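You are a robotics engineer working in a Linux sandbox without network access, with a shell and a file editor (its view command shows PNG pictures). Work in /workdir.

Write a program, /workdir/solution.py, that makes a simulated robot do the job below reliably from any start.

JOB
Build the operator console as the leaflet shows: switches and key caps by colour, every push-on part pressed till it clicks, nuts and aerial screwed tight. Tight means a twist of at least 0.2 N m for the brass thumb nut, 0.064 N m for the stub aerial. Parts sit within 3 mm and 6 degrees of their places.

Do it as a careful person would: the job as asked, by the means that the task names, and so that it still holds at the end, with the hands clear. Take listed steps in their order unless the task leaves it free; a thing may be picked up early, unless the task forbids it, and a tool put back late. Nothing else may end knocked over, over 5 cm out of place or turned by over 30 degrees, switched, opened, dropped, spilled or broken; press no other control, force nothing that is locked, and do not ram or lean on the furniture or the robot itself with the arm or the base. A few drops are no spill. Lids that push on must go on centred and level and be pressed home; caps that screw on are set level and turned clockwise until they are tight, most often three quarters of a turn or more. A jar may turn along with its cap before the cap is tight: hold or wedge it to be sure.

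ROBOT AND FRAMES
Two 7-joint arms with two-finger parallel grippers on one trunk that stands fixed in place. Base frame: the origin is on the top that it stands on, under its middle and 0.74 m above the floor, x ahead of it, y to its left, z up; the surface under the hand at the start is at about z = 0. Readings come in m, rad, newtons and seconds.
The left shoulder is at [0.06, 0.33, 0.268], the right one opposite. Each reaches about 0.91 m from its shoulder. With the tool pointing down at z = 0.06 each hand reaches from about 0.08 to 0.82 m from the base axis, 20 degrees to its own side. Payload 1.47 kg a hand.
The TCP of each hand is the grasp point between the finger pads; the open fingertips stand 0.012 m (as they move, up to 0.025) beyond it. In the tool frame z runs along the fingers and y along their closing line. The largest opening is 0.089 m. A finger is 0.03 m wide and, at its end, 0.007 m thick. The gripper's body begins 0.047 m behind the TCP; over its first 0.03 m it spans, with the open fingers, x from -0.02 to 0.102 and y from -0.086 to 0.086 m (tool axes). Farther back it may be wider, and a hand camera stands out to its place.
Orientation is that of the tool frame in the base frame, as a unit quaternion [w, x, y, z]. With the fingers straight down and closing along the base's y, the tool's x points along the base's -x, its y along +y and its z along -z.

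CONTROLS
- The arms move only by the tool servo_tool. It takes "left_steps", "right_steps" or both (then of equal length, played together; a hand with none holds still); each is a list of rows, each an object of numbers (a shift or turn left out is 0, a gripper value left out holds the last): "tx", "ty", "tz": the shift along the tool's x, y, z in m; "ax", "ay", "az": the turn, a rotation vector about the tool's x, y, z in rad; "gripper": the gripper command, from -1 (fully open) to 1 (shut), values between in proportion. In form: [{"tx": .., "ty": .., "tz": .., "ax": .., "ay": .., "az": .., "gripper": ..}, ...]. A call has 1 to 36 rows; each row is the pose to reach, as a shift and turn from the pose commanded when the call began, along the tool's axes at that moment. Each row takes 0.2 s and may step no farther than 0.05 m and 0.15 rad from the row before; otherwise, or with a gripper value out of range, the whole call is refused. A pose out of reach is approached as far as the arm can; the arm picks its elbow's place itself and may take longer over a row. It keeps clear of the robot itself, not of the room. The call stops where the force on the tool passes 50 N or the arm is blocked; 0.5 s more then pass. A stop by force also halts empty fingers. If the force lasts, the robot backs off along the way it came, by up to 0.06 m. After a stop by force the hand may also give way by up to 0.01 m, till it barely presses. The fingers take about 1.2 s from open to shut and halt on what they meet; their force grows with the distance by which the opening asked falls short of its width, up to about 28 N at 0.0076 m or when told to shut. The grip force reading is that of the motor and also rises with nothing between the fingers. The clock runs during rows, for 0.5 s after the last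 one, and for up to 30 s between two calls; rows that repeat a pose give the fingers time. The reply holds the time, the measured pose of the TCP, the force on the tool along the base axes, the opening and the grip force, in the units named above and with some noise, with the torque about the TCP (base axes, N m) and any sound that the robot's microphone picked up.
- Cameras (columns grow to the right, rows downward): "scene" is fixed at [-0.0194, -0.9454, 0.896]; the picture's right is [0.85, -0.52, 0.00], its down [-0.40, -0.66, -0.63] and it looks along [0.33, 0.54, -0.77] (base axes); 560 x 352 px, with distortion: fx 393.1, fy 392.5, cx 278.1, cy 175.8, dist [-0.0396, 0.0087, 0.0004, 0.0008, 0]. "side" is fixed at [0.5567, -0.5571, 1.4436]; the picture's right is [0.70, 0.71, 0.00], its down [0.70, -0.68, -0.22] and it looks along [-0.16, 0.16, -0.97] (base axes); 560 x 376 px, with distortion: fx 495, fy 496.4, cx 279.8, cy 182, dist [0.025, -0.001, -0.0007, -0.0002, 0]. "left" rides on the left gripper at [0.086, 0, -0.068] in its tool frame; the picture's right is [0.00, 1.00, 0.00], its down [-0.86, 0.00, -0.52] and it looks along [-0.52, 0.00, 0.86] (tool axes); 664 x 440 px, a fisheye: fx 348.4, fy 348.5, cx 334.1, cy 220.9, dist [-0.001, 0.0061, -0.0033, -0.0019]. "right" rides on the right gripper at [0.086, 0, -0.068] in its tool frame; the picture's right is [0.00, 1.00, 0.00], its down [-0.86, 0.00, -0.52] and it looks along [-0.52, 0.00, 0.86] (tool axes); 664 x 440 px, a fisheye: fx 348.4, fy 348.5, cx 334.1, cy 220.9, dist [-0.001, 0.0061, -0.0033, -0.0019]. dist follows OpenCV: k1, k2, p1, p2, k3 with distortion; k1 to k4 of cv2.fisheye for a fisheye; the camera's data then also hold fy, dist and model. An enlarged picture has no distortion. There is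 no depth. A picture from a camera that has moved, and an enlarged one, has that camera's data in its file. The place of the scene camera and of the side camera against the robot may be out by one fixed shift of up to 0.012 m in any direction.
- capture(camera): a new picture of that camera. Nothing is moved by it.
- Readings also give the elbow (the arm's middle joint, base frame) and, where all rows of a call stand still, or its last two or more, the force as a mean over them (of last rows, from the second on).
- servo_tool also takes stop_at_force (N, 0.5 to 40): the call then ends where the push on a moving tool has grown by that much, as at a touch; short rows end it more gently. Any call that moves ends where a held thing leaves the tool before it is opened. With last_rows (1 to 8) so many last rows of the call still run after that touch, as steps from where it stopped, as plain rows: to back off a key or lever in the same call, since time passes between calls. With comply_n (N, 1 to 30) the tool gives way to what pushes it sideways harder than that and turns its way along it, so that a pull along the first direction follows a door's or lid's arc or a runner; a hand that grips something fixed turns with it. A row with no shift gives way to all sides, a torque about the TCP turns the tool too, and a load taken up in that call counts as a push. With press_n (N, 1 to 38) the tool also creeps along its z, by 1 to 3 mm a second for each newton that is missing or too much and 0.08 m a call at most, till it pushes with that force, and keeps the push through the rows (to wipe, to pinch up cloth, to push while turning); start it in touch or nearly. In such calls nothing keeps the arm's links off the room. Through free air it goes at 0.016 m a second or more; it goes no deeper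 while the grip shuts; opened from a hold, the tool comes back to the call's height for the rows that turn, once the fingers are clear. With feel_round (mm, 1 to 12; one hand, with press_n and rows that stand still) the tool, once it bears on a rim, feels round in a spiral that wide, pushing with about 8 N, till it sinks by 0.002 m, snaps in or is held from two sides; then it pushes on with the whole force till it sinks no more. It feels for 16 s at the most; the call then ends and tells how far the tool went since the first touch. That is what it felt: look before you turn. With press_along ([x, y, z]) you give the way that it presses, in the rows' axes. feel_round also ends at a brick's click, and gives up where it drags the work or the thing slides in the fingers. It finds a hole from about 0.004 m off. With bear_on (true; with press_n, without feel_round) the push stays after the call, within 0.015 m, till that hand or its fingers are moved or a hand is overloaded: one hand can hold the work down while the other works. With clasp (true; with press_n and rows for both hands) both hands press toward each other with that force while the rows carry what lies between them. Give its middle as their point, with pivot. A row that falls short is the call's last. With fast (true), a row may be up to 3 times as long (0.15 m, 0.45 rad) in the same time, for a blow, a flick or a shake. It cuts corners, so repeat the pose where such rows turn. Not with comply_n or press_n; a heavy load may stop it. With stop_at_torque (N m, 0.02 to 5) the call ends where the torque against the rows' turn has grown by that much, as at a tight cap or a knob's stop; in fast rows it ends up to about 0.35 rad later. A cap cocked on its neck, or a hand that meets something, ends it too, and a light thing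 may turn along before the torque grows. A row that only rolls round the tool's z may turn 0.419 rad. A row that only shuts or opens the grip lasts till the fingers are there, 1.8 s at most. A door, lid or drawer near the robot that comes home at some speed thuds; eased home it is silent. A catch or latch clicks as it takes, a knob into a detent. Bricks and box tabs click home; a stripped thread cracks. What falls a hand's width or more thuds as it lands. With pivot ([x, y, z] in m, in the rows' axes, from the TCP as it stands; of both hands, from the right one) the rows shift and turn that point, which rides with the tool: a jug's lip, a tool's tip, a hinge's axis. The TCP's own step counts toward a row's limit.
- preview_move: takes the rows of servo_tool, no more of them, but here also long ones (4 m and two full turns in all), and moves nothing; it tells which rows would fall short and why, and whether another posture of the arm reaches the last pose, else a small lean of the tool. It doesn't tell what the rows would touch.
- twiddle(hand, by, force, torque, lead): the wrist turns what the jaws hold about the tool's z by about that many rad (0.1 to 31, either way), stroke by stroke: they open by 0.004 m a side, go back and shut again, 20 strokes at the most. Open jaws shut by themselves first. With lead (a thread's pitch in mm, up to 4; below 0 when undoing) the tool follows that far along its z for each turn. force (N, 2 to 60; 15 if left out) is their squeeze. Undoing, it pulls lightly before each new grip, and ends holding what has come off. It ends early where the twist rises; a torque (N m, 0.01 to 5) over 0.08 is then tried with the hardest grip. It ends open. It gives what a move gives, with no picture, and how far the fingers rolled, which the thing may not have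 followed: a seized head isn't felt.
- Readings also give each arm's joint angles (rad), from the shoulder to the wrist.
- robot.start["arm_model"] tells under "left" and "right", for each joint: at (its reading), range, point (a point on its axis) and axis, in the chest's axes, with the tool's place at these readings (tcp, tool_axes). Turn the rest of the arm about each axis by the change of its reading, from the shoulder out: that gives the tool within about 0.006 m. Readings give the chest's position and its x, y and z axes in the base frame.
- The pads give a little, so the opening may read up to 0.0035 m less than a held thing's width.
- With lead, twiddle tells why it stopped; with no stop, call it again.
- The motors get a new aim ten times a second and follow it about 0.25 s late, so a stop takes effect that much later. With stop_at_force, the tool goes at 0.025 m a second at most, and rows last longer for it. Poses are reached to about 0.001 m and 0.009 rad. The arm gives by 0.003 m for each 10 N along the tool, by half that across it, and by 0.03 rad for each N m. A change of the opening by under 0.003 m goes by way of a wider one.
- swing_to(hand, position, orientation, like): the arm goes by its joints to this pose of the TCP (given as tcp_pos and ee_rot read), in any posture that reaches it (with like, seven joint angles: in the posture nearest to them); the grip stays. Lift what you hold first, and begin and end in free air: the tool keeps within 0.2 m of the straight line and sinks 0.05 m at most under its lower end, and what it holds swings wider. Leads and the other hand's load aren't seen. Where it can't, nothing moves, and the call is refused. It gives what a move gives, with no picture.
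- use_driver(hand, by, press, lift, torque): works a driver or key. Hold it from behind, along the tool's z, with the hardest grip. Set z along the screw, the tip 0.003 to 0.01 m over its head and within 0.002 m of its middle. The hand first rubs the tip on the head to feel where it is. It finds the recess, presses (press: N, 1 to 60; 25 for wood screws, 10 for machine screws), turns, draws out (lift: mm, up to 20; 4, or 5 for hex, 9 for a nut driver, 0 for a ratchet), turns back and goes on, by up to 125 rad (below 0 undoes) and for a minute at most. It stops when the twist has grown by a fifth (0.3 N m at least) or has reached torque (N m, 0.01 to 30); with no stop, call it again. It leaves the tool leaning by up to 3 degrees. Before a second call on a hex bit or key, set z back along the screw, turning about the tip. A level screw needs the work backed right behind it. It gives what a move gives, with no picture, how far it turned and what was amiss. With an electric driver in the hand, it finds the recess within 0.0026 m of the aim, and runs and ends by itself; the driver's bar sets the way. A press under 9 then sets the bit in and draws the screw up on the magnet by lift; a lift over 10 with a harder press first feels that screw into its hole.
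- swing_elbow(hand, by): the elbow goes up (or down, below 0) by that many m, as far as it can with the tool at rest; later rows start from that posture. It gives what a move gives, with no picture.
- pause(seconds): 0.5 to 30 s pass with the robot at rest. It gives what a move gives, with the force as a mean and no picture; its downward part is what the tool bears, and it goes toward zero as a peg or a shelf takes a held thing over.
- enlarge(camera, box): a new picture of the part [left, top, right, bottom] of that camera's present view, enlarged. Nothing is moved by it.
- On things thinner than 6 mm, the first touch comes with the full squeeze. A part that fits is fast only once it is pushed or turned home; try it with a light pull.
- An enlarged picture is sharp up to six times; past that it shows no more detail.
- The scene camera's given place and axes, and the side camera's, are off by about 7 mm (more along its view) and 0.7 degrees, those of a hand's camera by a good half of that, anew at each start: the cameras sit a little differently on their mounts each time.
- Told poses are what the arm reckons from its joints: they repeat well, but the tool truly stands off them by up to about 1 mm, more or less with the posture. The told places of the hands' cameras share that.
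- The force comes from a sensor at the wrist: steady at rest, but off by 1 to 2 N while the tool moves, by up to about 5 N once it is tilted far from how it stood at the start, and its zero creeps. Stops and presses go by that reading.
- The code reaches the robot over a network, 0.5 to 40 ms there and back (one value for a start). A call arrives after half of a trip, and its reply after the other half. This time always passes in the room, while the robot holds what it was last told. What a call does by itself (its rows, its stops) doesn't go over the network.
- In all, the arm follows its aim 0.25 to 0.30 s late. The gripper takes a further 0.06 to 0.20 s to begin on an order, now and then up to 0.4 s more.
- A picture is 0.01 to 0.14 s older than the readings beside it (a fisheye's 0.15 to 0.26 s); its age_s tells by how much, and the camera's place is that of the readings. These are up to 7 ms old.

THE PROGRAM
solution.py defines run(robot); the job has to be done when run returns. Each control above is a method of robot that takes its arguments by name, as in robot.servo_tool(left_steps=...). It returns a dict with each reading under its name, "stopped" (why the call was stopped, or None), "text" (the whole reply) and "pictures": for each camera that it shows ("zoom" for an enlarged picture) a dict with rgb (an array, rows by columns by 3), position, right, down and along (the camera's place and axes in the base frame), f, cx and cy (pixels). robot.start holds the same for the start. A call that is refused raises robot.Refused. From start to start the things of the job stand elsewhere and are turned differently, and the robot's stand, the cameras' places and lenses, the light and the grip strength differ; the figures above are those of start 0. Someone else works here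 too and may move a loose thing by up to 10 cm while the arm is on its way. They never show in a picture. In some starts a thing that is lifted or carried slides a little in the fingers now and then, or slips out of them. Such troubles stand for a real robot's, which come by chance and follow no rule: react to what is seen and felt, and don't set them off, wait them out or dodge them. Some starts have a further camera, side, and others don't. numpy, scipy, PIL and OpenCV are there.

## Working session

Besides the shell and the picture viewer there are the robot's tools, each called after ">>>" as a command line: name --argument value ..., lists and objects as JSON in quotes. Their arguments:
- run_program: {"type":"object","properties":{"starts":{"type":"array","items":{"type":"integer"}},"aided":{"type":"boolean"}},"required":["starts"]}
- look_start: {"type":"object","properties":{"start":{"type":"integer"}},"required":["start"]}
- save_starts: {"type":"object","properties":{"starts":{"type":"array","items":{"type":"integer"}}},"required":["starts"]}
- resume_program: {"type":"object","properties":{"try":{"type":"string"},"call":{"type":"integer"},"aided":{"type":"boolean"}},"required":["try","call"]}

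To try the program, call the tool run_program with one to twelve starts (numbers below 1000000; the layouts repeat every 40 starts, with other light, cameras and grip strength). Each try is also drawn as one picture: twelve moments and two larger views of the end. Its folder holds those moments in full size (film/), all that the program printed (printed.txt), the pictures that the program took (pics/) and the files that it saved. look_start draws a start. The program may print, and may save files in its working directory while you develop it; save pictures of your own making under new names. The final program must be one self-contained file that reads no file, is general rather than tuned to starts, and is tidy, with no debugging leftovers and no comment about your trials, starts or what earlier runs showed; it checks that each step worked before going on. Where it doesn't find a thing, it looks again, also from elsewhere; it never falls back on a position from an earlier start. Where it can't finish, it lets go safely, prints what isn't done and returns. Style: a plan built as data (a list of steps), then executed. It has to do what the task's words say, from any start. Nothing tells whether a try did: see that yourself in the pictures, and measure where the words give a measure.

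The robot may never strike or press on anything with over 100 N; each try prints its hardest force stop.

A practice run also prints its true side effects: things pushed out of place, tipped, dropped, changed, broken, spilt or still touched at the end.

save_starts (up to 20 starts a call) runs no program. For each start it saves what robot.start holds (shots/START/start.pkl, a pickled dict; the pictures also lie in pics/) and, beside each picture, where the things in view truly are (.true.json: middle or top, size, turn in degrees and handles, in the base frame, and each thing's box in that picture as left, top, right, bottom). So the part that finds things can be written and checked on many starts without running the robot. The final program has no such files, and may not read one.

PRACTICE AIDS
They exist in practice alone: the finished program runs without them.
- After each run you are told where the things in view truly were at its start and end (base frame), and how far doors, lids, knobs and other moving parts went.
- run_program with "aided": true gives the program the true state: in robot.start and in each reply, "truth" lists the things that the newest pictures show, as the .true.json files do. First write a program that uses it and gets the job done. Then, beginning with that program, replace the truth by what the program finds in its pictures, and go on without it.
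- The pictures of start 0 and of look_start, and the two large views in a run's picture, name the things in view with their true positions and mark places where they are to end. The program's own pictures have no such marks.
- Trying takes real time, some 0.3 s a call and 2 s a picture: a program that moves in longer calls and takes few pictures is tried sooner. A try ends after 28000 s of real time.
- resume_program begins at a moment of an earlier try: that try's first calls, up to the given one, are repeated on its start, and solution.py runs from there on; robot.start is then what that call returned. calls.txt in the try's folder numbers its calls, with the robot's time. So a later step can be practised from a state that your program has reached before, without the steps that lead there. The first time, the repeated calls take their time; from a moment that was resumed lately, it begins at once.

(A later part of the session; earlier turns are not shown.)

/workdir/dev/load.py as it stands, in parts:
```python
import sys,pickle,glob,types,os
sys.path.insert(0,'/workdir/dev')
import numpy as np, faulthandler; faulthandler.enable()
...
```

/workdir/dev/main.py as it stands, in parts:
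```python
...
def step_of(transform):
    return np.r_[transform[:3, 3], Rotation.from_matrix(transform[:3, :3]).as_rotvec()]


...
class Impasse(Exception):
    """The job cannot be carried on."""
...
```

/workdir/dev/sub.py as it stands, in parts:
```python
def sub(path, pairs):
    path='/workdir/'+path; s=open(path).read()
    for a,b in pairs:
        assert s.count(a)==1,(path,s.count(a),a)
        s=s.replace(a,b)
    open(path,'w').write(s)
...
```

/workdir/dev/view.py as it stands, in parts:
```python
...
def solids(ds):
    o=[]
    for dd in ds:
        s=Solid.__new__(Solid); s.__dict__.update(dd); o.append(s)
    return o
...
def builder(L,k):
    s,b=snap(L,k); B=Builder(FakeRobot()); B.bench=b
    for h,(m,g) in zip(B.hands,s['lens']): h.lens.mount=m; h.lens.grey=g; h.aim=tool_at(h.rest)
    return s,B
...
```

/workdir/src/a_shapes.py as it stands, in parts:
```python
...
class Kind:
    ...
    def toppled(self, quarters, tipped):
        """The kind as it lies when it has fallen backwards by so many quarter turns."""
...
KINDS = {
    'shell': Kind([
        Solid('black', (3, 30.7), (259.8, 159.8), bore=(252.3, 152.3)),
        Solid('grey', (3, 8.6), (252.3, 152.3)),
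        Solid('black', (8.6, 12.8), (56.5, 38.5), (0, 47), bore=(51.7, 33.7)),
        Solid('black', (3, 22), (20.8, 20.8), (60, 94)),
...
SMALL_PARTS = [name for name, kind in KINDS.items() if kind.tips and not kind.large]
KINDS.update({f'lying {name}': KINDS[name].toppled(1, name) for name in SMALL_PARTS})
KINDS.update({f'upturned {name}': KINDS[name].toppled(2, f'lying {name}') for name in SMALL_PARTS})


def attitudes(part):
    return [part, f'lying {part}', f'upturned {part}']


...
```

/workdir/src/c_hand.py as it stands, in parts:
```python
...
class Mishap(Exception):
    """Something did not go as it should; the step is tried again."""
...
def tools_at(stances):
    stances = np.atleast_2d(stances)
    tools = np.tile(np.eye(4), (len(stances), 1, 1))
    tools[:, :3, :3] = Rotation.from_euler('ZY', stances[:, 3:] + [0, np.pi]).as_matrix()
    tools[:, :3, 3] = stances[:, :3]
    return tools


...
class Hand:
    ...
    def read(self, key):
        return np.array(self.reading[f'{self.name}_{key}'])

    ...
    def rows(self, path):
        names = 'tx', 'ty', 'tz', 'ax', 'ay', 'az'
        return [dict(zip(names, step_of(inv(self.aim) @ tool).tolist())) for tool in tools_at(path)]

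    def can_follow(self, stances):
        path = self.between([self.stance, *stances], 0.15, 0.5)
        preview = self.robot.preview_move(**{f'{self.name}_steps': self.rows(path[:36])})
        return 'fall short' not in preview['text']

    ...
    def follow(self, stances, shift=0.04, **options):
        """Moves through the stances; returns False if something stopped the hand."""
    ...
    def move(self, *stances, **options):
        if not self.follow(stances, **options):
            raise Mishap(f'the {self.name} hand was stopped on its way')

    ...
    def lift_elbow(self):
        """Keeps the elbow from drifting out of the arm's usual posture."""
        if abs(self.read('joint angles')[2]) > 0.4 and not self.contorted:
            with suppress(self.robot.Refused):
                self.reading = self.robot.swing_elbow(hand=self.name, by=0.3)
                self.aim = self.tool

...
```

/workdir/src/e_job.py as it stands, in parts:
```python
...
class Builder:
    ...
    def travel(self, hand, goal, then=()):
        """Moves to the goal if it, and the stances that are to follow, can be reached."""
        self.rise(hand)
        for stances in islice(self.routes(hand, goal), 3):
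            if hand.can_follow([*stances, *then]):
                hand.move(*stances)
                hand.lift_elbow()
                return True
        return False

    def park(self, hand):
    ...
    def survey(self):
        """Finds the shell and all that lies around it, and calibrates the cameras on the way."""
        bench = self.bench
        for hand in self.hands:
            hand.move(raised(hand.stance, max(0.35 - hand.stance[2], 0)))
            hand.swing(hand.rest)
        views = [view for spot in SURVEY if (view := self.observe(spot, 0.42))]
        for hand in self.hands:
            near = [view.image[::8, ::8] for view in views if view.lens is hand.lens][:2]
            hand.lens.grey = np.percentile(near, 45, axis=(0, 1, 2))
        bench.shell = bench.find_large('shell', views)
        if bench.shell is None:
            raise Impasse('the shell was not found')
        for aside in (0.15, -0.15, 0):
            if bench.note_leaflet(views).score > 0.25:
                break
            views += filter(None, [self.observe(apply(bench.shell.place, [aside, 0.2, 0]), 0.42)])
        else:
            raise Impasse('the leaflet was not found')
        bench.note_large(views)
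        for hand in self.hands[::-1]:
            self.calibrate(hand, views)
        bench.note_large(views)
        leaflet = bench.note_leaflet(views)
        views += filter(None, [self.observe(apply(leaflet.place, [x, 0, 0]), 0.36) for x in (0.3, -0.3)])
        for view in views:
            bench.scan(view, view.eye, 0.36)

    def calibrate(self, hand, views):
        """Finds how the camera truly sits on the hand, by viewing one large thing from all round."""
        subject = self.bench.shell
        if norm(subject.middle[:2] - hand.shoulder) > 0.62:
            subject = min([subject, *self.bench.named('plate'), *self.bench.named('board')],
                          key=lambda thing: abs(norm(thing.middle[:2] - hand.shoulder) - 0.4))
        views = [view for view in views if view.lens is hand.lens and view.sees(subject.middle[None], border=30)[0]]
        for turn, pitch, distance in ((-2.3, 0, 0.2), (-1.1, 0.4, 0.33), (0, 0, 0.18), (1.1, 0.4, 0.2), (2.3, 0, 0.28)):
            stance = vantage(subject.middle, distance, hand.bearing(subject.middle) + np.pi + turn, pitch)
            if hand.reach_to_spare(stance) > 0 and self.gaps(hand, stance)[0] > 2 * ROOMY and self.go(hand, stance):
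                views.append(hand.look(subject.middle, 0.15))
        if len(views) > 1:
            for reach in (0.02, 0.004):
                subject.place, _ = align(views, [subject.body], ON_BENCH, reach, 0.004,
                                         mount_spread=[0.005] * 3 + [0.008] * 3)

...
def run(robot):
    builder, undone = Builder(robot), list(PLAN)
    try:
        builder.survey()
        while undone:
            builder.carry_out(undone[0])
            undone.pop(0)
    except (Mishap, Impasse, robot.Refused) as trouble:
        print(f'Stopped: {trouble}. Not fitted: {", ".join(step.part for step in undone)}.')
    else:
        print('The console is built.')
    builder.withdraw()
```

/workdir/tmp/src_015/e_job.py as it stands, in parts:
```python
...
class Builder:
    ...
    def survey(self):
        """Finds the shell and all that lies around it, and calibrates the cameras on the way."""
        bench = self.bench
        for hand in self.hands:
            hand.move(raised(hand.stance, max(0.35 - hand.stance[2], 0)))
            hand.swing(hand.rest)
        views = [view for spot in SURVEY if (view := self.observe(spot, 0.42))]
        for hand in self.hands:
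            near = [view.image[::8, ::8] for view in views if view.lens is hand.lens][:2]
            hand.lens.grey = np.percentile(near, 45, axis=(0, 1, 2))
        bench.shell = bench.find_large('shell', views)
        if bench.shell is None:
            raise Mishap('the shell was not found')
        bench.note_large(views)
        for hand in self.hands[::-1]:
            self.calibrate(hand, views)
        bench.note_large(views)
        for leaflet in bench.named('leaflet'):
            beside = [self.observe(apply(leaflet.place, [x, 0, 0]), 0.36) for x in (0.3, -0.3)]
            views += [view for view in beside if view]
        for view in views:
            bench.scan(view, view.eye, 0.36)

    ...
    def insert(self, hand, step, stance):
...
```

```bash
cd /workdir; mv src/z_exp.py tmp/z_exp_017.py; cat dev/sub.py; cat dev/hook1.py; cat dev/lg.sh; cat > tmp/e1.py <<'EOF'
import sys; sys.path.insert(0, '/workdir/dev')
from sub import *
sub('/workdir/src/c_hand.py', [
('''        names = 'tx', 'ty', 'tz', 'ax', 'ay', 'az'
        return [dict(zip(names, step_of(inv(self.aim) @ tool).tolist())) for tool in tools_at(path)]
''', '''        rows, turn = [], np.zeros(3)
        for tool in tools_at(path):
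            shift, short = np.split(step_of(inv(self.aim) @ tool), 2)
            # Past half a turn the rotation vector has to go on the long way round.
            ways = np.outer(1 + np.array([0, -1, 1]) * 2 * np.pi / (norm(short) + 1e-12), short)
            turn = ways[norm(ways - turn, axis=1).argmin()]
            rows.append(dict(zip(('tx', 'ty', 'tz', 'ax', 'ay', 'az'), np.r_[shift, turn].tolist())))
        return rows
'''),
("self.rows(path[:36])", "self.rows(path[:22])"),
('''        if abs(self.read('joint angles')[2]) > 0.4 and not self.contorted:
''', '''        if abs(np.sin(self.read('joint angles')[1:3]).prod()) > 0.2 and not self.contorted:
'''),
])
sub('/workdir/src/e_job.py', [
('''                hand.move(*stances)
                hand.lift_elbow()
                return True
        return False
''', '''                if hand.follow(stances):
                    hand.lift_elbow()
                    return True
                if hand.reading['stopped']:
                    raise Mishap(f'the {hand.name} hand met something on its way')
                break
        return False
'''),
])
EOF
python3 tmp/e1.py; dev/build.sh; cat dev/t_comb.py; cat dev/view.py
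```

```text
def sub(path, pairs):
    path='/workdir/'+path; s=open(path).read()
    for a,b in pairs:
        assert s.count(a)==1,(path,s.count(a),a)
        s=s.replace(a,b)
    open(path,'w').write(s)
def cut(path, start, end, new):
    path='/workdir/'+path; s=open(path).read()
    assert s.count(start)==1,(path,s.count(start),start)
    a=s.index(start); b=s.index(end,a+1) if end else len(s)
    open(path,'w').write(s[:a]+new+s[b:])
plan={'motor':(0,1.57,(-.03,.02)),'battery':(0,3.14,(0,0)),'encoder':(2,1.57,(-.01,.0)),'red switch':(0,1.57,(0,0)),'nut':(2,3.14,(0.0,-.03)),'red cap':(2,3.14,(.02,0)),'aerial':(0,1.57,(0,0)),'grip':(2,1.57,(0,-.02)),'board':(2,0,(0.01,0.01))}
cnt={}
def hook(s,h):
    if h in s.held and (n:=s.held[h][0].name) in plan and s.held[h][0].middle[2]>.03:
        cnt[n]=cnt.get(n,-1)+1
        if cnt[n]==plan[n][0]: s.drop(h,*plan.pop(n)[1:])
M.hook=hook
#!/bin/bash
# lg.sh run [grep -v pattern] [width]
grep -v "${2:-] deck\|] guide\|survey\|] over}" /workdir/runs/$1/log.txt | sed -e 's/ q \[.*//; s/^\[\([0-9]*\)\/[0-9]*\] \(=====\)/\2 t\1/; s/^\[[0-9]*\/[0-9]*\] //; s/, /,/g; s/mrad//g; s/ gf [^ ]*//' | cut -c1-${3:-170} | awk '/^=====/{printf "\n%s ", $0; next}{printf "| %s ", $0}END{print ""}'
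built 1764
from view import *
import time
main.trace=lambda *a,**k: OUT.append(a[1:])
main._d=lambda t: f'{t.name}({t.middle[0]:.3f},{t.middle[1]:.3f},z{t.middle[2]*1000:.0f},{np.degrees(yaw_of(t.place)):.0f};{t.score:.2f})'
def world(v):
    s,th,fi=v.rec['world']; b=Bench(); b.shell=Thing('shell',s); b.things=[Thing(*t) for t in th]; b.fitted=[Thing(*t) for t in fi]; return b
CASES={'017_start13':[(37,'encoder',(.31,-.14)),(41,'joystick',(.3,-.306)),(45,'green switch',(.33,-.177)),(49,'red switch',(.292,-.25)),(53,'yellow switch',(.291,-.201)),(57,'blue switch',(.345,-.309)),(61,'green cap',(.354,-.242))],
'017_start15':[(27,'nut',(.305,-.234)),(31,'yellow cap',(.299,-.39)),(35,'knob',(.309,-.326)),(39,'grip',(.29,-.346)),(43,'aerial',(.285,-.28)),(47,'blue cap',(.355,-.405)),(51,'nut',(.346,-.381))],
'016_start7':[(30,'motor',(.41,.225)),(31,'motor',(.41,.225)),(40,'motor',(.41,.225))]}
if os.path.exists('cases.py'): exec(open('cases.py').read())
if __name__=='__main__':
  ims=[]
  for r in sys.argv[1:]:
    d,L=rundata(r); extra=[]
    for i,part,xy in CASES[r]:
        v=getview(d,L,i)
        if 'world' in v.rec: b=world(v)
        else: s,b=snap(L,1); b.forget(b.named('motor'))
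        b.things+=extra; OUT=[]; t=time.time(); n=len(b.named(part)); b.comb(v,part,v.rec['point'],0.15)
        new=[x for x in b.named(part) if x.stray and x not in extra]
        print(r,i,'OK ' if new and norm(new[0].middle[:2]-xy)<.012 else 'BAD',*OUT[0][:4],f'{time.time()-t:.1f}s',flush=True)
        if new and r!='016_start7': extra+=new
        if new:
            im=draw(v,[[new[0].body]],v.rgb.shape[0]*2,0.001); c=v.pixels(new[0].middle+[0,0,.01])*2; ims.append(im.crop((c[0]-130,c[1]-130,c[0]+130,c[1]+130)))
  sheet(ims,f'/workdir/tmp/comb{len(sys.argv)}.png',cols=6)
# usage: view.py run ids...  -> tmp/view.png
from load import *
from PIL import Image, ImageDraw
def rundata(run):
    d=glob.glob(f'/workdir/runs/{run}*')[0] if '_' not in run else f'/workdir/runs/{run}'
    return d,pickle.load(open(d+'/log.pkl','rb'))
def getview(d,L,i,lens=None):
    r=L['views'][i]; rgb=np.array(Image.open(f'{d}/v/{i}.png').convert('RGB'))
    if lens is None:
        lens=Lens(); lens.mount=r['mount']; lens.grey=L['grey'][r['hand']]
    v=View(dict(rgb=rgb,f=r['f'],cx=r['cx'],cy=r['cy']),r['tool'],r['w'],lens); v.rgb=rgb; v.rec=r; return v
def solids(ds):
    o=[]
    for dd in ds:
        s=Solid.__new__(Solid); s.__dict__.update(dd); o.append(s)
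    return o
def draw(v,groups,size=760,gap=0.001):
    im=Image.fromarray(v.rgb); k=size/max(im.size); im=im.resize((int(im.size[0]*k),int(im.size[1]*k)),Image.LANCZOS); dr=ImageDraw.Draw(im)
    for g,c in zip(groups,['magenta','cyan','lime','red']*3):
        try: pts,px,_,_=expected_edges(v,g,[],gap)
        except Exception as e: continue
        for x,y in (px+.5)*k-.5: dr.point([(x,y),(x+1,y)],fill=c)
    dr.text((4,4),f"{v.rec['i']} {v.rec['tag']}",fill='yellow'); return im
def sheet(ims,name='/workdir/tmp/view.png',cols=2):
    cols=min(cols,len(ims)); w=max(i.size[0] for i in ims); h=max(i.size[1] for i in ims)
    S=Image.new('RGB',(w*cols,h*((len(ims)+cols-1)//cols)))
    for k,i in enumerate(ims): S.paste(i,(w*(k%cols),h*(k//cols)))
    S.save(name)
def snap(L,k):
    s=pickle.loads(L['snaps'][k]); b=Bench(); b.shell=Thing('shell',s['shell']); b.things=[Thing(*t) for t in s['things']]; b.fitted=[Thing(*t) for t in s['fitted']]; return s,b
if __name__=='__main__':
    d,L=rundata(sys.argv[1]); ids=[int(a) for a in sys.argv[2:]]; n=len(ids); cols=1 if n==1 else 2 if n<=4 else 3 if n<=9 else 4; size=[1000,760,520,400][cols-1]
    ims=[]
    for i in ids:
        v=getview(d,L,i); G=[[(solids(so),p) for so,p in b] for b in v.rec['bodies']]
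        if os.environ.get('RAW'): G=[]
        ims.append(draw(v,G,size,0.002))
    sheet(ims,cols=cols)
class FakeRobot:
    start={f'{n}_{k}':v for n in('left','right') for k,v in dict(tcp_pos=[.3,0,.3],ee_rot=[0,0,1,0],gripper_width=.088).items()}
    def capture(s,camera): return dict(pictures={camera:None})
def builder(L,k):
    s,b=snap(L,k); B=Builder(FakeRobot()); B.bench=b
    for h,(m,g) in zip(B.hands,s['lens']): h.lens.mount=m; h.lens.grey=g; h.aim=tool_at(h.rest)
    return s,B
def culprit(bench,stance,spheres,without=None):
    T=tool_at(stance); C=apply(T,spheres[:,:3]); best=(9,)
    names=['feet']+[t.name for t in bench.things if t is not without]+['wall','shell']+[t.name for t in bench.fitted]
    for n,(so,pl) in zip(names,bench.scene(without)):
        for j,s in enumerate(so):
            g=s.distance(apply(inv(pl),C))-spheres[:,3]; i=g.argmin()
            if g[i]<best[0]: best=(round(g[i]*1000,1),n,j,(spheres[i]*1000).round().tolist()) if g[i]*1000<best[0] else best
            if g[i]*1000<best[0]: best=(round(g[i]*1000,1),n,j,(spheres[i]*1000).round().tolist())
    return bestTraceback (most recent call last):
  File "/workdir/tmp/e1.py", line 3, in <module>
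    sub('/workdir/src/c_hand.py', [
    ~~~^^^^^^^^^^^^^^^^^^^^^^^^^^^^
    ('''        names = 'tx', 'ty', 'tz', 'ax', 'ay', 'az'
    ^^^^^^^^^^^^^^^^^^^^^^^^^^^^^^^^^^^^^^^^^^^^^^^^^^^^^^
    ...<13 lines>...
    '''),
    ^^^^^
    ])
    ^^
  File "/workdir/dev/sub.py", line 2, in sub
    path='/workdir/'+path; s=open(path).read()
                             ~~~~^^^^^^
FileNotFoundError: [Errno 2] No such file or directory: '/workdir//workdir/src/c_hand.py'
```

```bash
cd /workdir; cat dev/mock.py; ls runs; grep -h "elbow" runs/017_*/log.txt | head -30
```

```text
# offline stand-in for the robot: python3 mock.py RUN  (layout taken from that run's first snapshot)
import sys,os,pickle,glob,time
import numpy as np, cv2
os.makedirs('/workdir/tmp/mock',exist_ok=True); os.chdir('/workdir/tmp/mock')
np.set_printoptions(precision=4,suppress=True,linewidth=160)
exec(compile(open('/workdir/solution.py').read(),'/workdir/solution.py','exec'))
rng=np.random.default_rng(1); COLOURS['paper']=(2.9,2.85,2.7); KINDS['leaflet'].solids[0].colour='paper'
class Mock:
    class Refused(Exception): pass
    def __init__(s,run):
        L=pickle.load(open(f'/workdir/runs/{run}/log.pkl','rb')); S=pickle.loads(L['snaps'][0])
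        s.shell=pose(*S['shell'][:2,3],0,yaw_of(S['shell'])); s.things=[]
        for n,p,sc,*_ in sorted(S['things'],key=lambda t:-t[2]):
            if n!='clutter' and sum(t.name==n for t in s.things)<(2 if n in('motor','nut') else 1): s.things.append(Thing(n,pose(*p[:2,3],0,yaw_of(p))))
        s.T={'left':tool_at([.46,0.1,.25,0+np.pi,0]),'right':tool_at([.35,-.44,.35,np.pi,0])}; s.w={'left':.0887,'right':.0887}
        s.held={}; s.t=0; s.turned=0; s.start=s.reply(); s.hook=lambda *a:None; s.done=[]
    def reply(s,text='',stopped=None,**k):
        r=dict(text=text+(f'\nstopped: {stopped}' if stopped else ''),stopped=stopped,time_s=s.t,**k)
        for h,T in s.T.items():
            r.update({f'{h}_tcp_pos':T[:3,3].copy(),f'{h}_ee_rot':np.roll(Rotation.from_matrix(T[:3,:3]).as_quat(),1),f'{h}_gripper_width':s.w[h],f'{h}_ft_force':np.zeros(3),f'{h}_ft_torque':np.zeros(3),f'{h}_grasp_force':0,f'{h}_joint angles':np.zeros(7)})
        return r
    def capture(s,camera): return s.reply(pictures={camera:dict(f=348.,cx=332.,cy=220.,rgb=np.zeros((440,664,3)))})
    def pause(s,seconds): s.t+=seconds; return s.reply()
    def preview_move(s,**k): return s.reply('ok')
    def swing_to(s,hand,position,orientation,like=None):
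        T=pose(*position); T[:3,:3]=Rotation.from_quat(np.roll(orientation,-1)).as_matrix(); s.T[hand]=T; s.t+=2; return s.reply()
    def enlarge(s,camera,box):
        m=(np.array(box[:2])+box[2:])/2-(332,220); a=norm(m)/348; half=(box[2]-box[0])/2/348; n=500
        cam=s.T[camera]@Lens.NOMINAL; nom=cam.copy()
        d=np.r_[np.sin(a)*m/(norm(m)+1e-9),np.cos(a)]; f=n/2/np.tan(half)*np.cos(a)**-1.5; c=n/2-f*d[:2]/d[2]
        scene=[(KINDS['shell'].solids,s.shell)]+[t.body for t in s.things]+[(finger_solids(s.w[camera]),s.T[camera])]
        return s.reply(pictures=dict(zoom=dict(rgb=paint2(scene,cam,f,c,n),f=f,cx=c[0],cy=c[1],right=nom[:3,0],down=nom[:3,1],along=nom[:3,2])))
    def floor(s,t):
        for st in PLAN:
            p=s.shell@st.place
            if st.part==t.name and norm(p[:2,3]-t.middle[:2])<.012 and st not in s.done:
                ok=norm(p[:2,3]-t.middle[:2])<.0009
                return (p[2,3]+(st.travel-.001 if st.fixing=='screw' else 0) if ok else st.entry*MM),(st if ok else None)
        return 0,None
    def low(s,t): return min(apply(t.place,so.outline(np.array([9.,0,0]),.002)[0])[:,2].min() for so in t.kind.solids)
    def servo_tool(s,left_steps=None,right_steps=None,stop_at_force=None,press_n=None,feel_round=None,**k):
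        h='left' if left_steps else 'right'; rows=left_steps or right_steps; T0=s.T[h].copy(); text='';stopped=None; prev=np.zeros(6); s.t+=.5
        assert len(rows)<=36
        for r in rows:
            v=np.array([r.get(a,0) for a in('tx','ty','tz','ax','ay','az')]); d=step_of(inv(nudge(prev))@nudge(v)); prev=v; s.t+=.2
            assert norm(d[:3])<=.05 and norm(d[3:])<=.15,d
            T=T0@nudge(v)
            if press_n: T=pose(0,0,-.02)@T
            if h in s.held:
                t,rel=s.held[h]; t.place=T@rel
                if feel_round:
                    for st in PLAN:
                        e=(s.shell@st.place)[:2,3]-t.middle[:2]
                        if st.part==t.name and norm(e)<.003: T=pose(*e)@T; t.place=T@rel; T0=pose(*e)@T0
                z,st=s.floor(t); lo=s.low(t)
                if lo<z-1e-4:
                    T=pose(0,0,z-lo)@T; t.place=T@rel
                    if st and st.fixing=='click' and press_n: text='heard: snap'
                    if not press_n:
                        stopped='force'; s.T[h]=T
                        if not stop_at_force and lo<z-.004: print('MOCK: rammed',t.name,lo,z)
                        break
            s.T[h]=T
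            if 'gripper' in r: s.jaws(h,(1-r['gripper'])/2*.0887)
        s.hook(s,h)
        return s.reply(text,stopped)
    def land(s,t):
        c=apply(t.place,[0,0,t.kind.size[2]/2]); a=t.place[:3,2]; th=np.arccos(np.clip(a[2],-1,1)); crit=np.arctan(t.kind.size[0]/t.kind.size[2])
        scene=[(KINDS['shell'].solids,s.shell)]+[(KINDS[st.part].solids,s.shell@st.place) for st in s.done]
        z=max(0,1-cast(scene,np.r_[c[:2],1],np.array([[0,0,-1.]]))[0][0]); y=t.place[:3,1]; yaw=np.arctan2(-y[0],y[1])
        if th<crit or t.kind.large: t.place=pose(*c[:2],z,yaw)
        elif th>np.pi-crit: t.place=pose(*c[:2],z,yaw)@KINDS['upturned '+t.name].solids[0].frame
        else: t.place=pose(*c[:2],z,np.arctan2(-a[1],-a[0]))@KINDS['lying '+t.name].solids[0].frame
    def drop(s,h,turn,shift):
        t,rel=s.held.pop(h); s.w[h]=0; t.place=pose(*shift)@t.place@nudge(np.array([0,0,0,0,turn,0.])); s.land(t); print('MOCK: dropped',t.name,t.middle,t.place[:3,2].round(1))
    def swing_elbow(s,hand,by): return s.reply()
    def jaws(s,h,w):
        s.t+=.6; T=s.T[h]
        if h in s.held:
            if w>s.w[h]:
                t,rel=s.held.pop(h); s.w[h]=w; z,st=s.floor(t)
                if st and st.fixing!='screw': s.done.append(st)
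                up=t.place[2,2]
                if st: t.place=pose(*t.middle[:2],z if st.fixing!='screw' else t.middle[2],yaw_of(t.place))
                else: s.land(t)
                print('MOCK: released',t.name,t.middle,round(up,2),'seated' if st else '')
            return
        for t in s.things:
            if not t.kind.tips: continue
            P=np.vstack([apply(inv(T)@t.place,so.outline(np.array([9.,0,0]),.001)[0]) for so in t.kind.solids])
            P=P[(np.abs(P[:,0])<.0155)&(P[:,2]<fingertip_reach(s.w[h]))&(P[:,2]>-.03)&(np.abs(P[:,1])<s.w[h]/2)]
            if len(P)>5 and np.ptp(P[:,1])>w:
                t.place=T@pose(0,-(P[:,1].max()+P[:,1].min())/2)@inv(T)@t.place; s.w[h]=np.ptp(P[:,1]); s.held[h]=(t,inv(T)@t.place); return
        s.w[h]=w
    def twiddle(s,hand,by,force,torque,lead):
        if hand in s.held: s.work=s.held.pop(hand)[0]; s.w[hand]+=.008; s.turned=0
        z,st=s.floor(s.work); need=st.turns*2*np.pi-s.turned; roll=min(need,18); s.turned+=roll; s.t+=60
        if roll==need: s.work.place=s.shell@st.place; s.T[hand]=pose(0,0,-st.travel+.001)@s.T[hand]; s.done.append(st)
        return s.reply(f'fingers rolled: {roll:.3f}','the twist at the wrist rose to the torque asked for' if roll==need else None)
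def paint2(scene,cam,f,c,n):
    u,v=np.meshgrid(np.arange(n),np.arange(n)); R=np.stack([(u-c[0])/f,(v-c[1])/f,0*u+1.],-1)@cam[:3,:3].T; eye=cam[:3,3]
    D=np.full((n,n),np.inf); C=np.ones((n,n,3),np.float32)
    for solids,place in scene:
        for s in solids:
            h=s.walls[0].max(0); P=np.array([[e[0]+a*h[0],e[1]+b*h[1],e[2]] for e in(s.low,s.high) for a in(1,-1) for b in(1,-1)])
            L=apply(inv(cam)@place,P)
            if (L[:,2]<=.005).all(): continue
            if (L[:,2]<=.005).any(): x0=y0=0; x1=y1=n
            else:
                px=L[:,:2]/L[:,2:]*f+c; x0,y0=np.clip(px.min(0)-1,0,n).astype(int); x1,y1=np.clip(px.max(0)+2,0,n).astype(int)
            if x1<=x0 or y1<=y0: continue
            d,col=cast([([s],place)],eye,R[y0:y1,x0:x1].reshape(-1,3)); d=d.reshape(y1-y0,-1); m=d<D[y0:y1,x0:x1]
            D[y0:y1,x0:x1][m]=d[m]; C[y0:y1,x0:x1][m]=col.reshape(*d.shape,3)[m]
    return np.clip(cv2.GaussianBlur(C,(0,0),.7)*100+rng.normal(0,2,C.shape),0,255).astype(np.uint8)
if __name__=='__main__':
    M=Mock(sys.argv[1])
    if len(sys.argv)>2: exec(open(sys.argv[2]).read())
    run(M); print('sim time',M.t,'done',len(M.done))
003_start0
004_start0
005_start0
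006_start0
007_start0
008_start0
009_start0
010_start0
010_start1
010_start2
010_start3
011_start10
011_start12
011_start16
011_start17
011_start18
011_start26
011_start34
011_start35
011_start8
011_start9
012_start0
013_start0
014_start0
015_start0
015_start10
015_start12
015_start3
016_start1
016_start11
016_start13
016_start14
016_start15
016_start17
016_start34
016_start4
016_start5
016_start6
016_start7
016_start9
017_start0
017_start12
017_start13
017_start15
017_start3
017_start4
[20/38] elbow right [-0.8, 0.9] [-0.4, 0.3] [0.4, 0.1, -0.1] 
[47/94] elbow left [-0.8, 0.9] [-0.4, 0.2] [0.0, 0.1, -0.5] 
[78/165] elbow left [-0.4, 0.6] [-0.4, 0.4] [0.0, 0.2, -0.3] 
[86/178] elbow left [-1.3, -0.7] [-0.6, -0.3] [0.1, -0.1, -0.1] 
[90/184] elbow right [-0.6, 0.9] [-0.5, 0.5] [-0.2, -0.5, 0.5] 
[95/192] elbow right [-0.9, 0.5] [-0.8, 0.3] [-0.1, 0.1, 0.0] 
[100/201] elbow right [-0.6, -0.5] [-0.6, -0.3] [-0.2, 0.0, 0.0] 
[105/212] elbow right [-0.8, -1.0] [-0.6, -0.4] [-0.3, 0.7, 0.1] 
[157/319] elbow right [0.2, -0.4] [0.2, -0.4] [0.2, 0.3, 0.2] 
[174/347] elbow right [0.4, -0.6] [0.3, -0.4] [0.5, 0.5, 0.1] 
[186/367] elbow right [-0.2, 0.4] [-0.2, 0.4] [0.1, -0.2, 0.1] 
[192/376] elbow right [-0.6, 0.4] [-0.6, 0.3] [-0.2, -0.5, -0.9] 
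[200/391] elbow right [0.1, 0.5] [0.1, 0.5] [0.0, 0.0, 0.0] 
[236/476] elbow right [-0.7, -0.5] [-0.6, -0.4] [0.0, 0.0, -0.1] 
[18/35] elbow right [-0.8, 0.9] [-0.4, 0.3] [0.2, -0.4, 0.1] 
[45/90] elbow left [-0.8, 0.9] [-0.4, 0.1] [0.1, 0.3, 0.5] 
[76/160] elbow left [0.5, -0.4] [0.5, -0.4] [0.1, 0.0, -0.1] 
[87/178] elbow left [-1.6, -0.5] [-0.7, -0.4] [0.1, -0.2, -0.2] 
[91/184] elbow right [-0.8, 1.1] [-0.4, 0.6] [0.0, 0.1, 0.1] 
[96/193] elbow right [-0.9, 0.5] [-0.7, 0.2] [0.2, 0.0, -0.2] 
[101/203] elbow right [-0.5, -0.6] [-0.5, -0.5] [-0.2, 0.1, 0.0] 
[107/215] elbow right [-0.8, -1.1] [-0.5, -0.2] [0.6, -0.1, 0.2] 
[182/351] elbow right [-0.2, 0.5] [-0.2, 0.5] [0.1, 0.0, 0.0] 
[194/372] elbow right [0.3, 0.7] [0.3, 0.7] [-0.1, 0.2, 0.1] 
[202/396] elbow right [0.2, 0.9] [0.2, 0.2] [0.2, 0.5, -0.8] 
[222/423] elbow right [0.0, 0.5] [0.0, 0.5] [0.2, -0.4, 0.3] 
[257/476] elbow right [-1.0, 0.7] [-0.7, 0.1] [-0.1, 0.1, -0.4] 
[303/530] elbow right [-1.1, 1.2] [-0.6, 0.4] [0.0, -0.8, 0.6] 
[313/542] elbow right [-0.8, -0.6] [-0.6, -0.3] [0.2, 0.0, -0.2] 
[19/38] elbow right [-0.8, 0.9] [-0.4, 0.3] [0.0, -0.1, -0.4] 
```

```bash
cd /workdir; sed -i "s#'/workdir/src#'src#" tmp/e1.py; python3 tmp/e1.py; cat > tmp/e2.py <<'EOF'
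import sys; sys.path.insert(0, '/workdir/dev')
from sub import *
sub('src/a_shapes.py', [
('''KINDS.update({f'upturned {name}': KINDS[name].toppled(2, f'lying {name}') for name in SMALL_PARTS})
''', '''KINDS.update({f'upturned {name}': KINDS[name].toppled(2, f'lying {name}') for name in SMALL_PARTS
              if 2 * KINDS[name].solids[-1].walls[0][1, 0] > 0.3 * KINDS[name].size[2]})
'''),
('''    return [part, f'lying {part}', f'upturned {part}']
''', '''    """The names of the ways in which the part can come to rest."""
    return [name for name in (part, f'lying {part}', f'upturned {part}') if name in KINDS]
'''),
])
sub('src/e_job.py', [
('''    def calibrate(self, hand, views):
''', '''    def prepare(self):
        for _ in range(3):
            try:
                return self.survey()
            except Mishap as mishap:
                print(f'Survey: {mishap}')
        raise Impasse('the bench could not be surveyed')

    def calibrate(self, hand, views):
'''),
('''        builder.survey()
''', '''        builder.prepare()
'''),
('''            raise Impasse('the shell was not found')''', '''            raise Mishap('the shell was not found')'''),
('''            raise Impasse('the leaflet was not found')''', '''            raise Mishap('the leaflet was not found')'''),
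])
EOF
python3 tmp/e2.py; dev/build.sh; cd dev; python3 -c "
from load import *
print([k for k in KINDS if k.startswith('upt')])"; (OMP_NUM_THREADS=1 timeout 560 python3 mock.py 015_start0 > ../tmp/a.txt 2>&1 &  OMP_NUM_THREADS=1 timeout 560 python3 mock.py 016_start34 > ../tmp/b.txt 2>&1; wait); tail -5 ../tmp/a.txt ../tmp/b.txt
```

```text
built 1783
['upturned motor', 'upturned battery', 'upturned nut', 'upturned knob', 'upturned grip', 'upturned red cap', 'upturned blue cap', 'upturned yellow cap', 'upturned green cap']
tail: option used in invalid context -- 5
```

```bash
cd /workdir; tail -n 8 tmp/a.txt; tail -n 8 tmp/b.txt; tail -n 20 tmp/mock/log.txt
```

```text
MOCK: released red cap [ 0.2906 -0.3778  0.0377] 1.0 seated
MOCK: released blue cap [ 0.291  -0.3478  0.0377] 1.0 seated
MOCK: released yellow cap [ 0.2914 -0.3178  0.0377] 1.0 seated
MOCK: released green cap [ 0.2919 -0.2878  0.0377] 1.0 seated
MOCK: released knob [ 0.3324 -0.3825  0.0373] 1.0 seated
MOCK: released grip [ 0.3146 -0.2422  0.039 ] 1.0 seated
The console is built.
sim time 1110.1000000000215 done 20
Survey: the leaflet was not found
Survey: the leaflet was not found
Survey: the leaflet was not found
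Stopped: the bench could not be surveyed. Not fitted: motor, motor, battery, board, encoder, joystick, red switch, blue switch, yellow switch, green switch, plate, nut, nut, red cap, blue cap, yellow cap, green cap, knob, grip, aerial.
sim time 144.40000000000015 done 0
[961/40] deck 0.99 [-0.2, 0.3, -0.0]mm [0, 0, 0]mrad
[961/40] guide 0 [0.0, 0.0, 0.0]mm [0, 0, 0]mrad v96
[961/40] after 1.00 [-0.0, -0.1, 0.5]mm [0, 0, 0]mrad v96
[961/40] ===== aerial call 603
[966/40] measured aerial(0.558,-0.669,-0;0.92) moved [0.0, 0.1] v97
[972/40] held 1.00 [-0.028, 0.005, -0.0] free 1.00 [-0.3, 0.0, 0.5]mm [0, -11, 0]mrad v98
[974/40] picked right w 0.0142 gf 0 [0.56, -0.67, 0.11, 1.96, -0.0] q [0.0, 0.0, 0.0, 0.0, 0.0, 0.0, 0.0]
[978/41] held 1.00 [0.023, -0.021, -0.0] free 1.00 [-0.5, -0.2, 0.5]mm [-4, -4, 0]mrad v99
[978/41] deck 1.00 [0.1, 0.1, -0.0]mm [0, 0, 0]mrad
[978/41] guide 0.99 [0.1, -0.1, -0.0]mm [0, 0, 0]mrad v99
[978/41] held 1.00 [-0.034, -0.039, -0.0] free 1.00 [-0.6, -0.2, 0.4]mm [-4, -4, 0]mrad v99
[979/41] over 8.80 [-0.0, 0.0] F [0, 0, 0]
[980/41] touch 5.30 [-0.0, 0.0] F [0, 0, 0] ['stopped: force']
[982/41] press 5.30 [-0.0, 0.0] F [0, 0, 0]
[1043/41] turn 5.30 [0.0, 0.0] F [0, 0, 0] ['fingers rolled: 18.000']
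[1103/41] turn -0 [-0.0, 0.0] F [0, 0, 0] ['fingers rolled: 0.850', 'stopped: the twist at the wrist rose to the torque asked for']
[1105/41] deck 0.96 [0.0, -0.1, -0.0]mm [0, 0, 0]mrad
[1105/41] guide 1.00 [0.0, -0.0, 0.0]mm [0, 0, 0]mrad v100
[1105/41] after 1.00 [-0.0, 0.1, 0.1]mm [0, 0, 0]mrad v100
[1110/41] end
```

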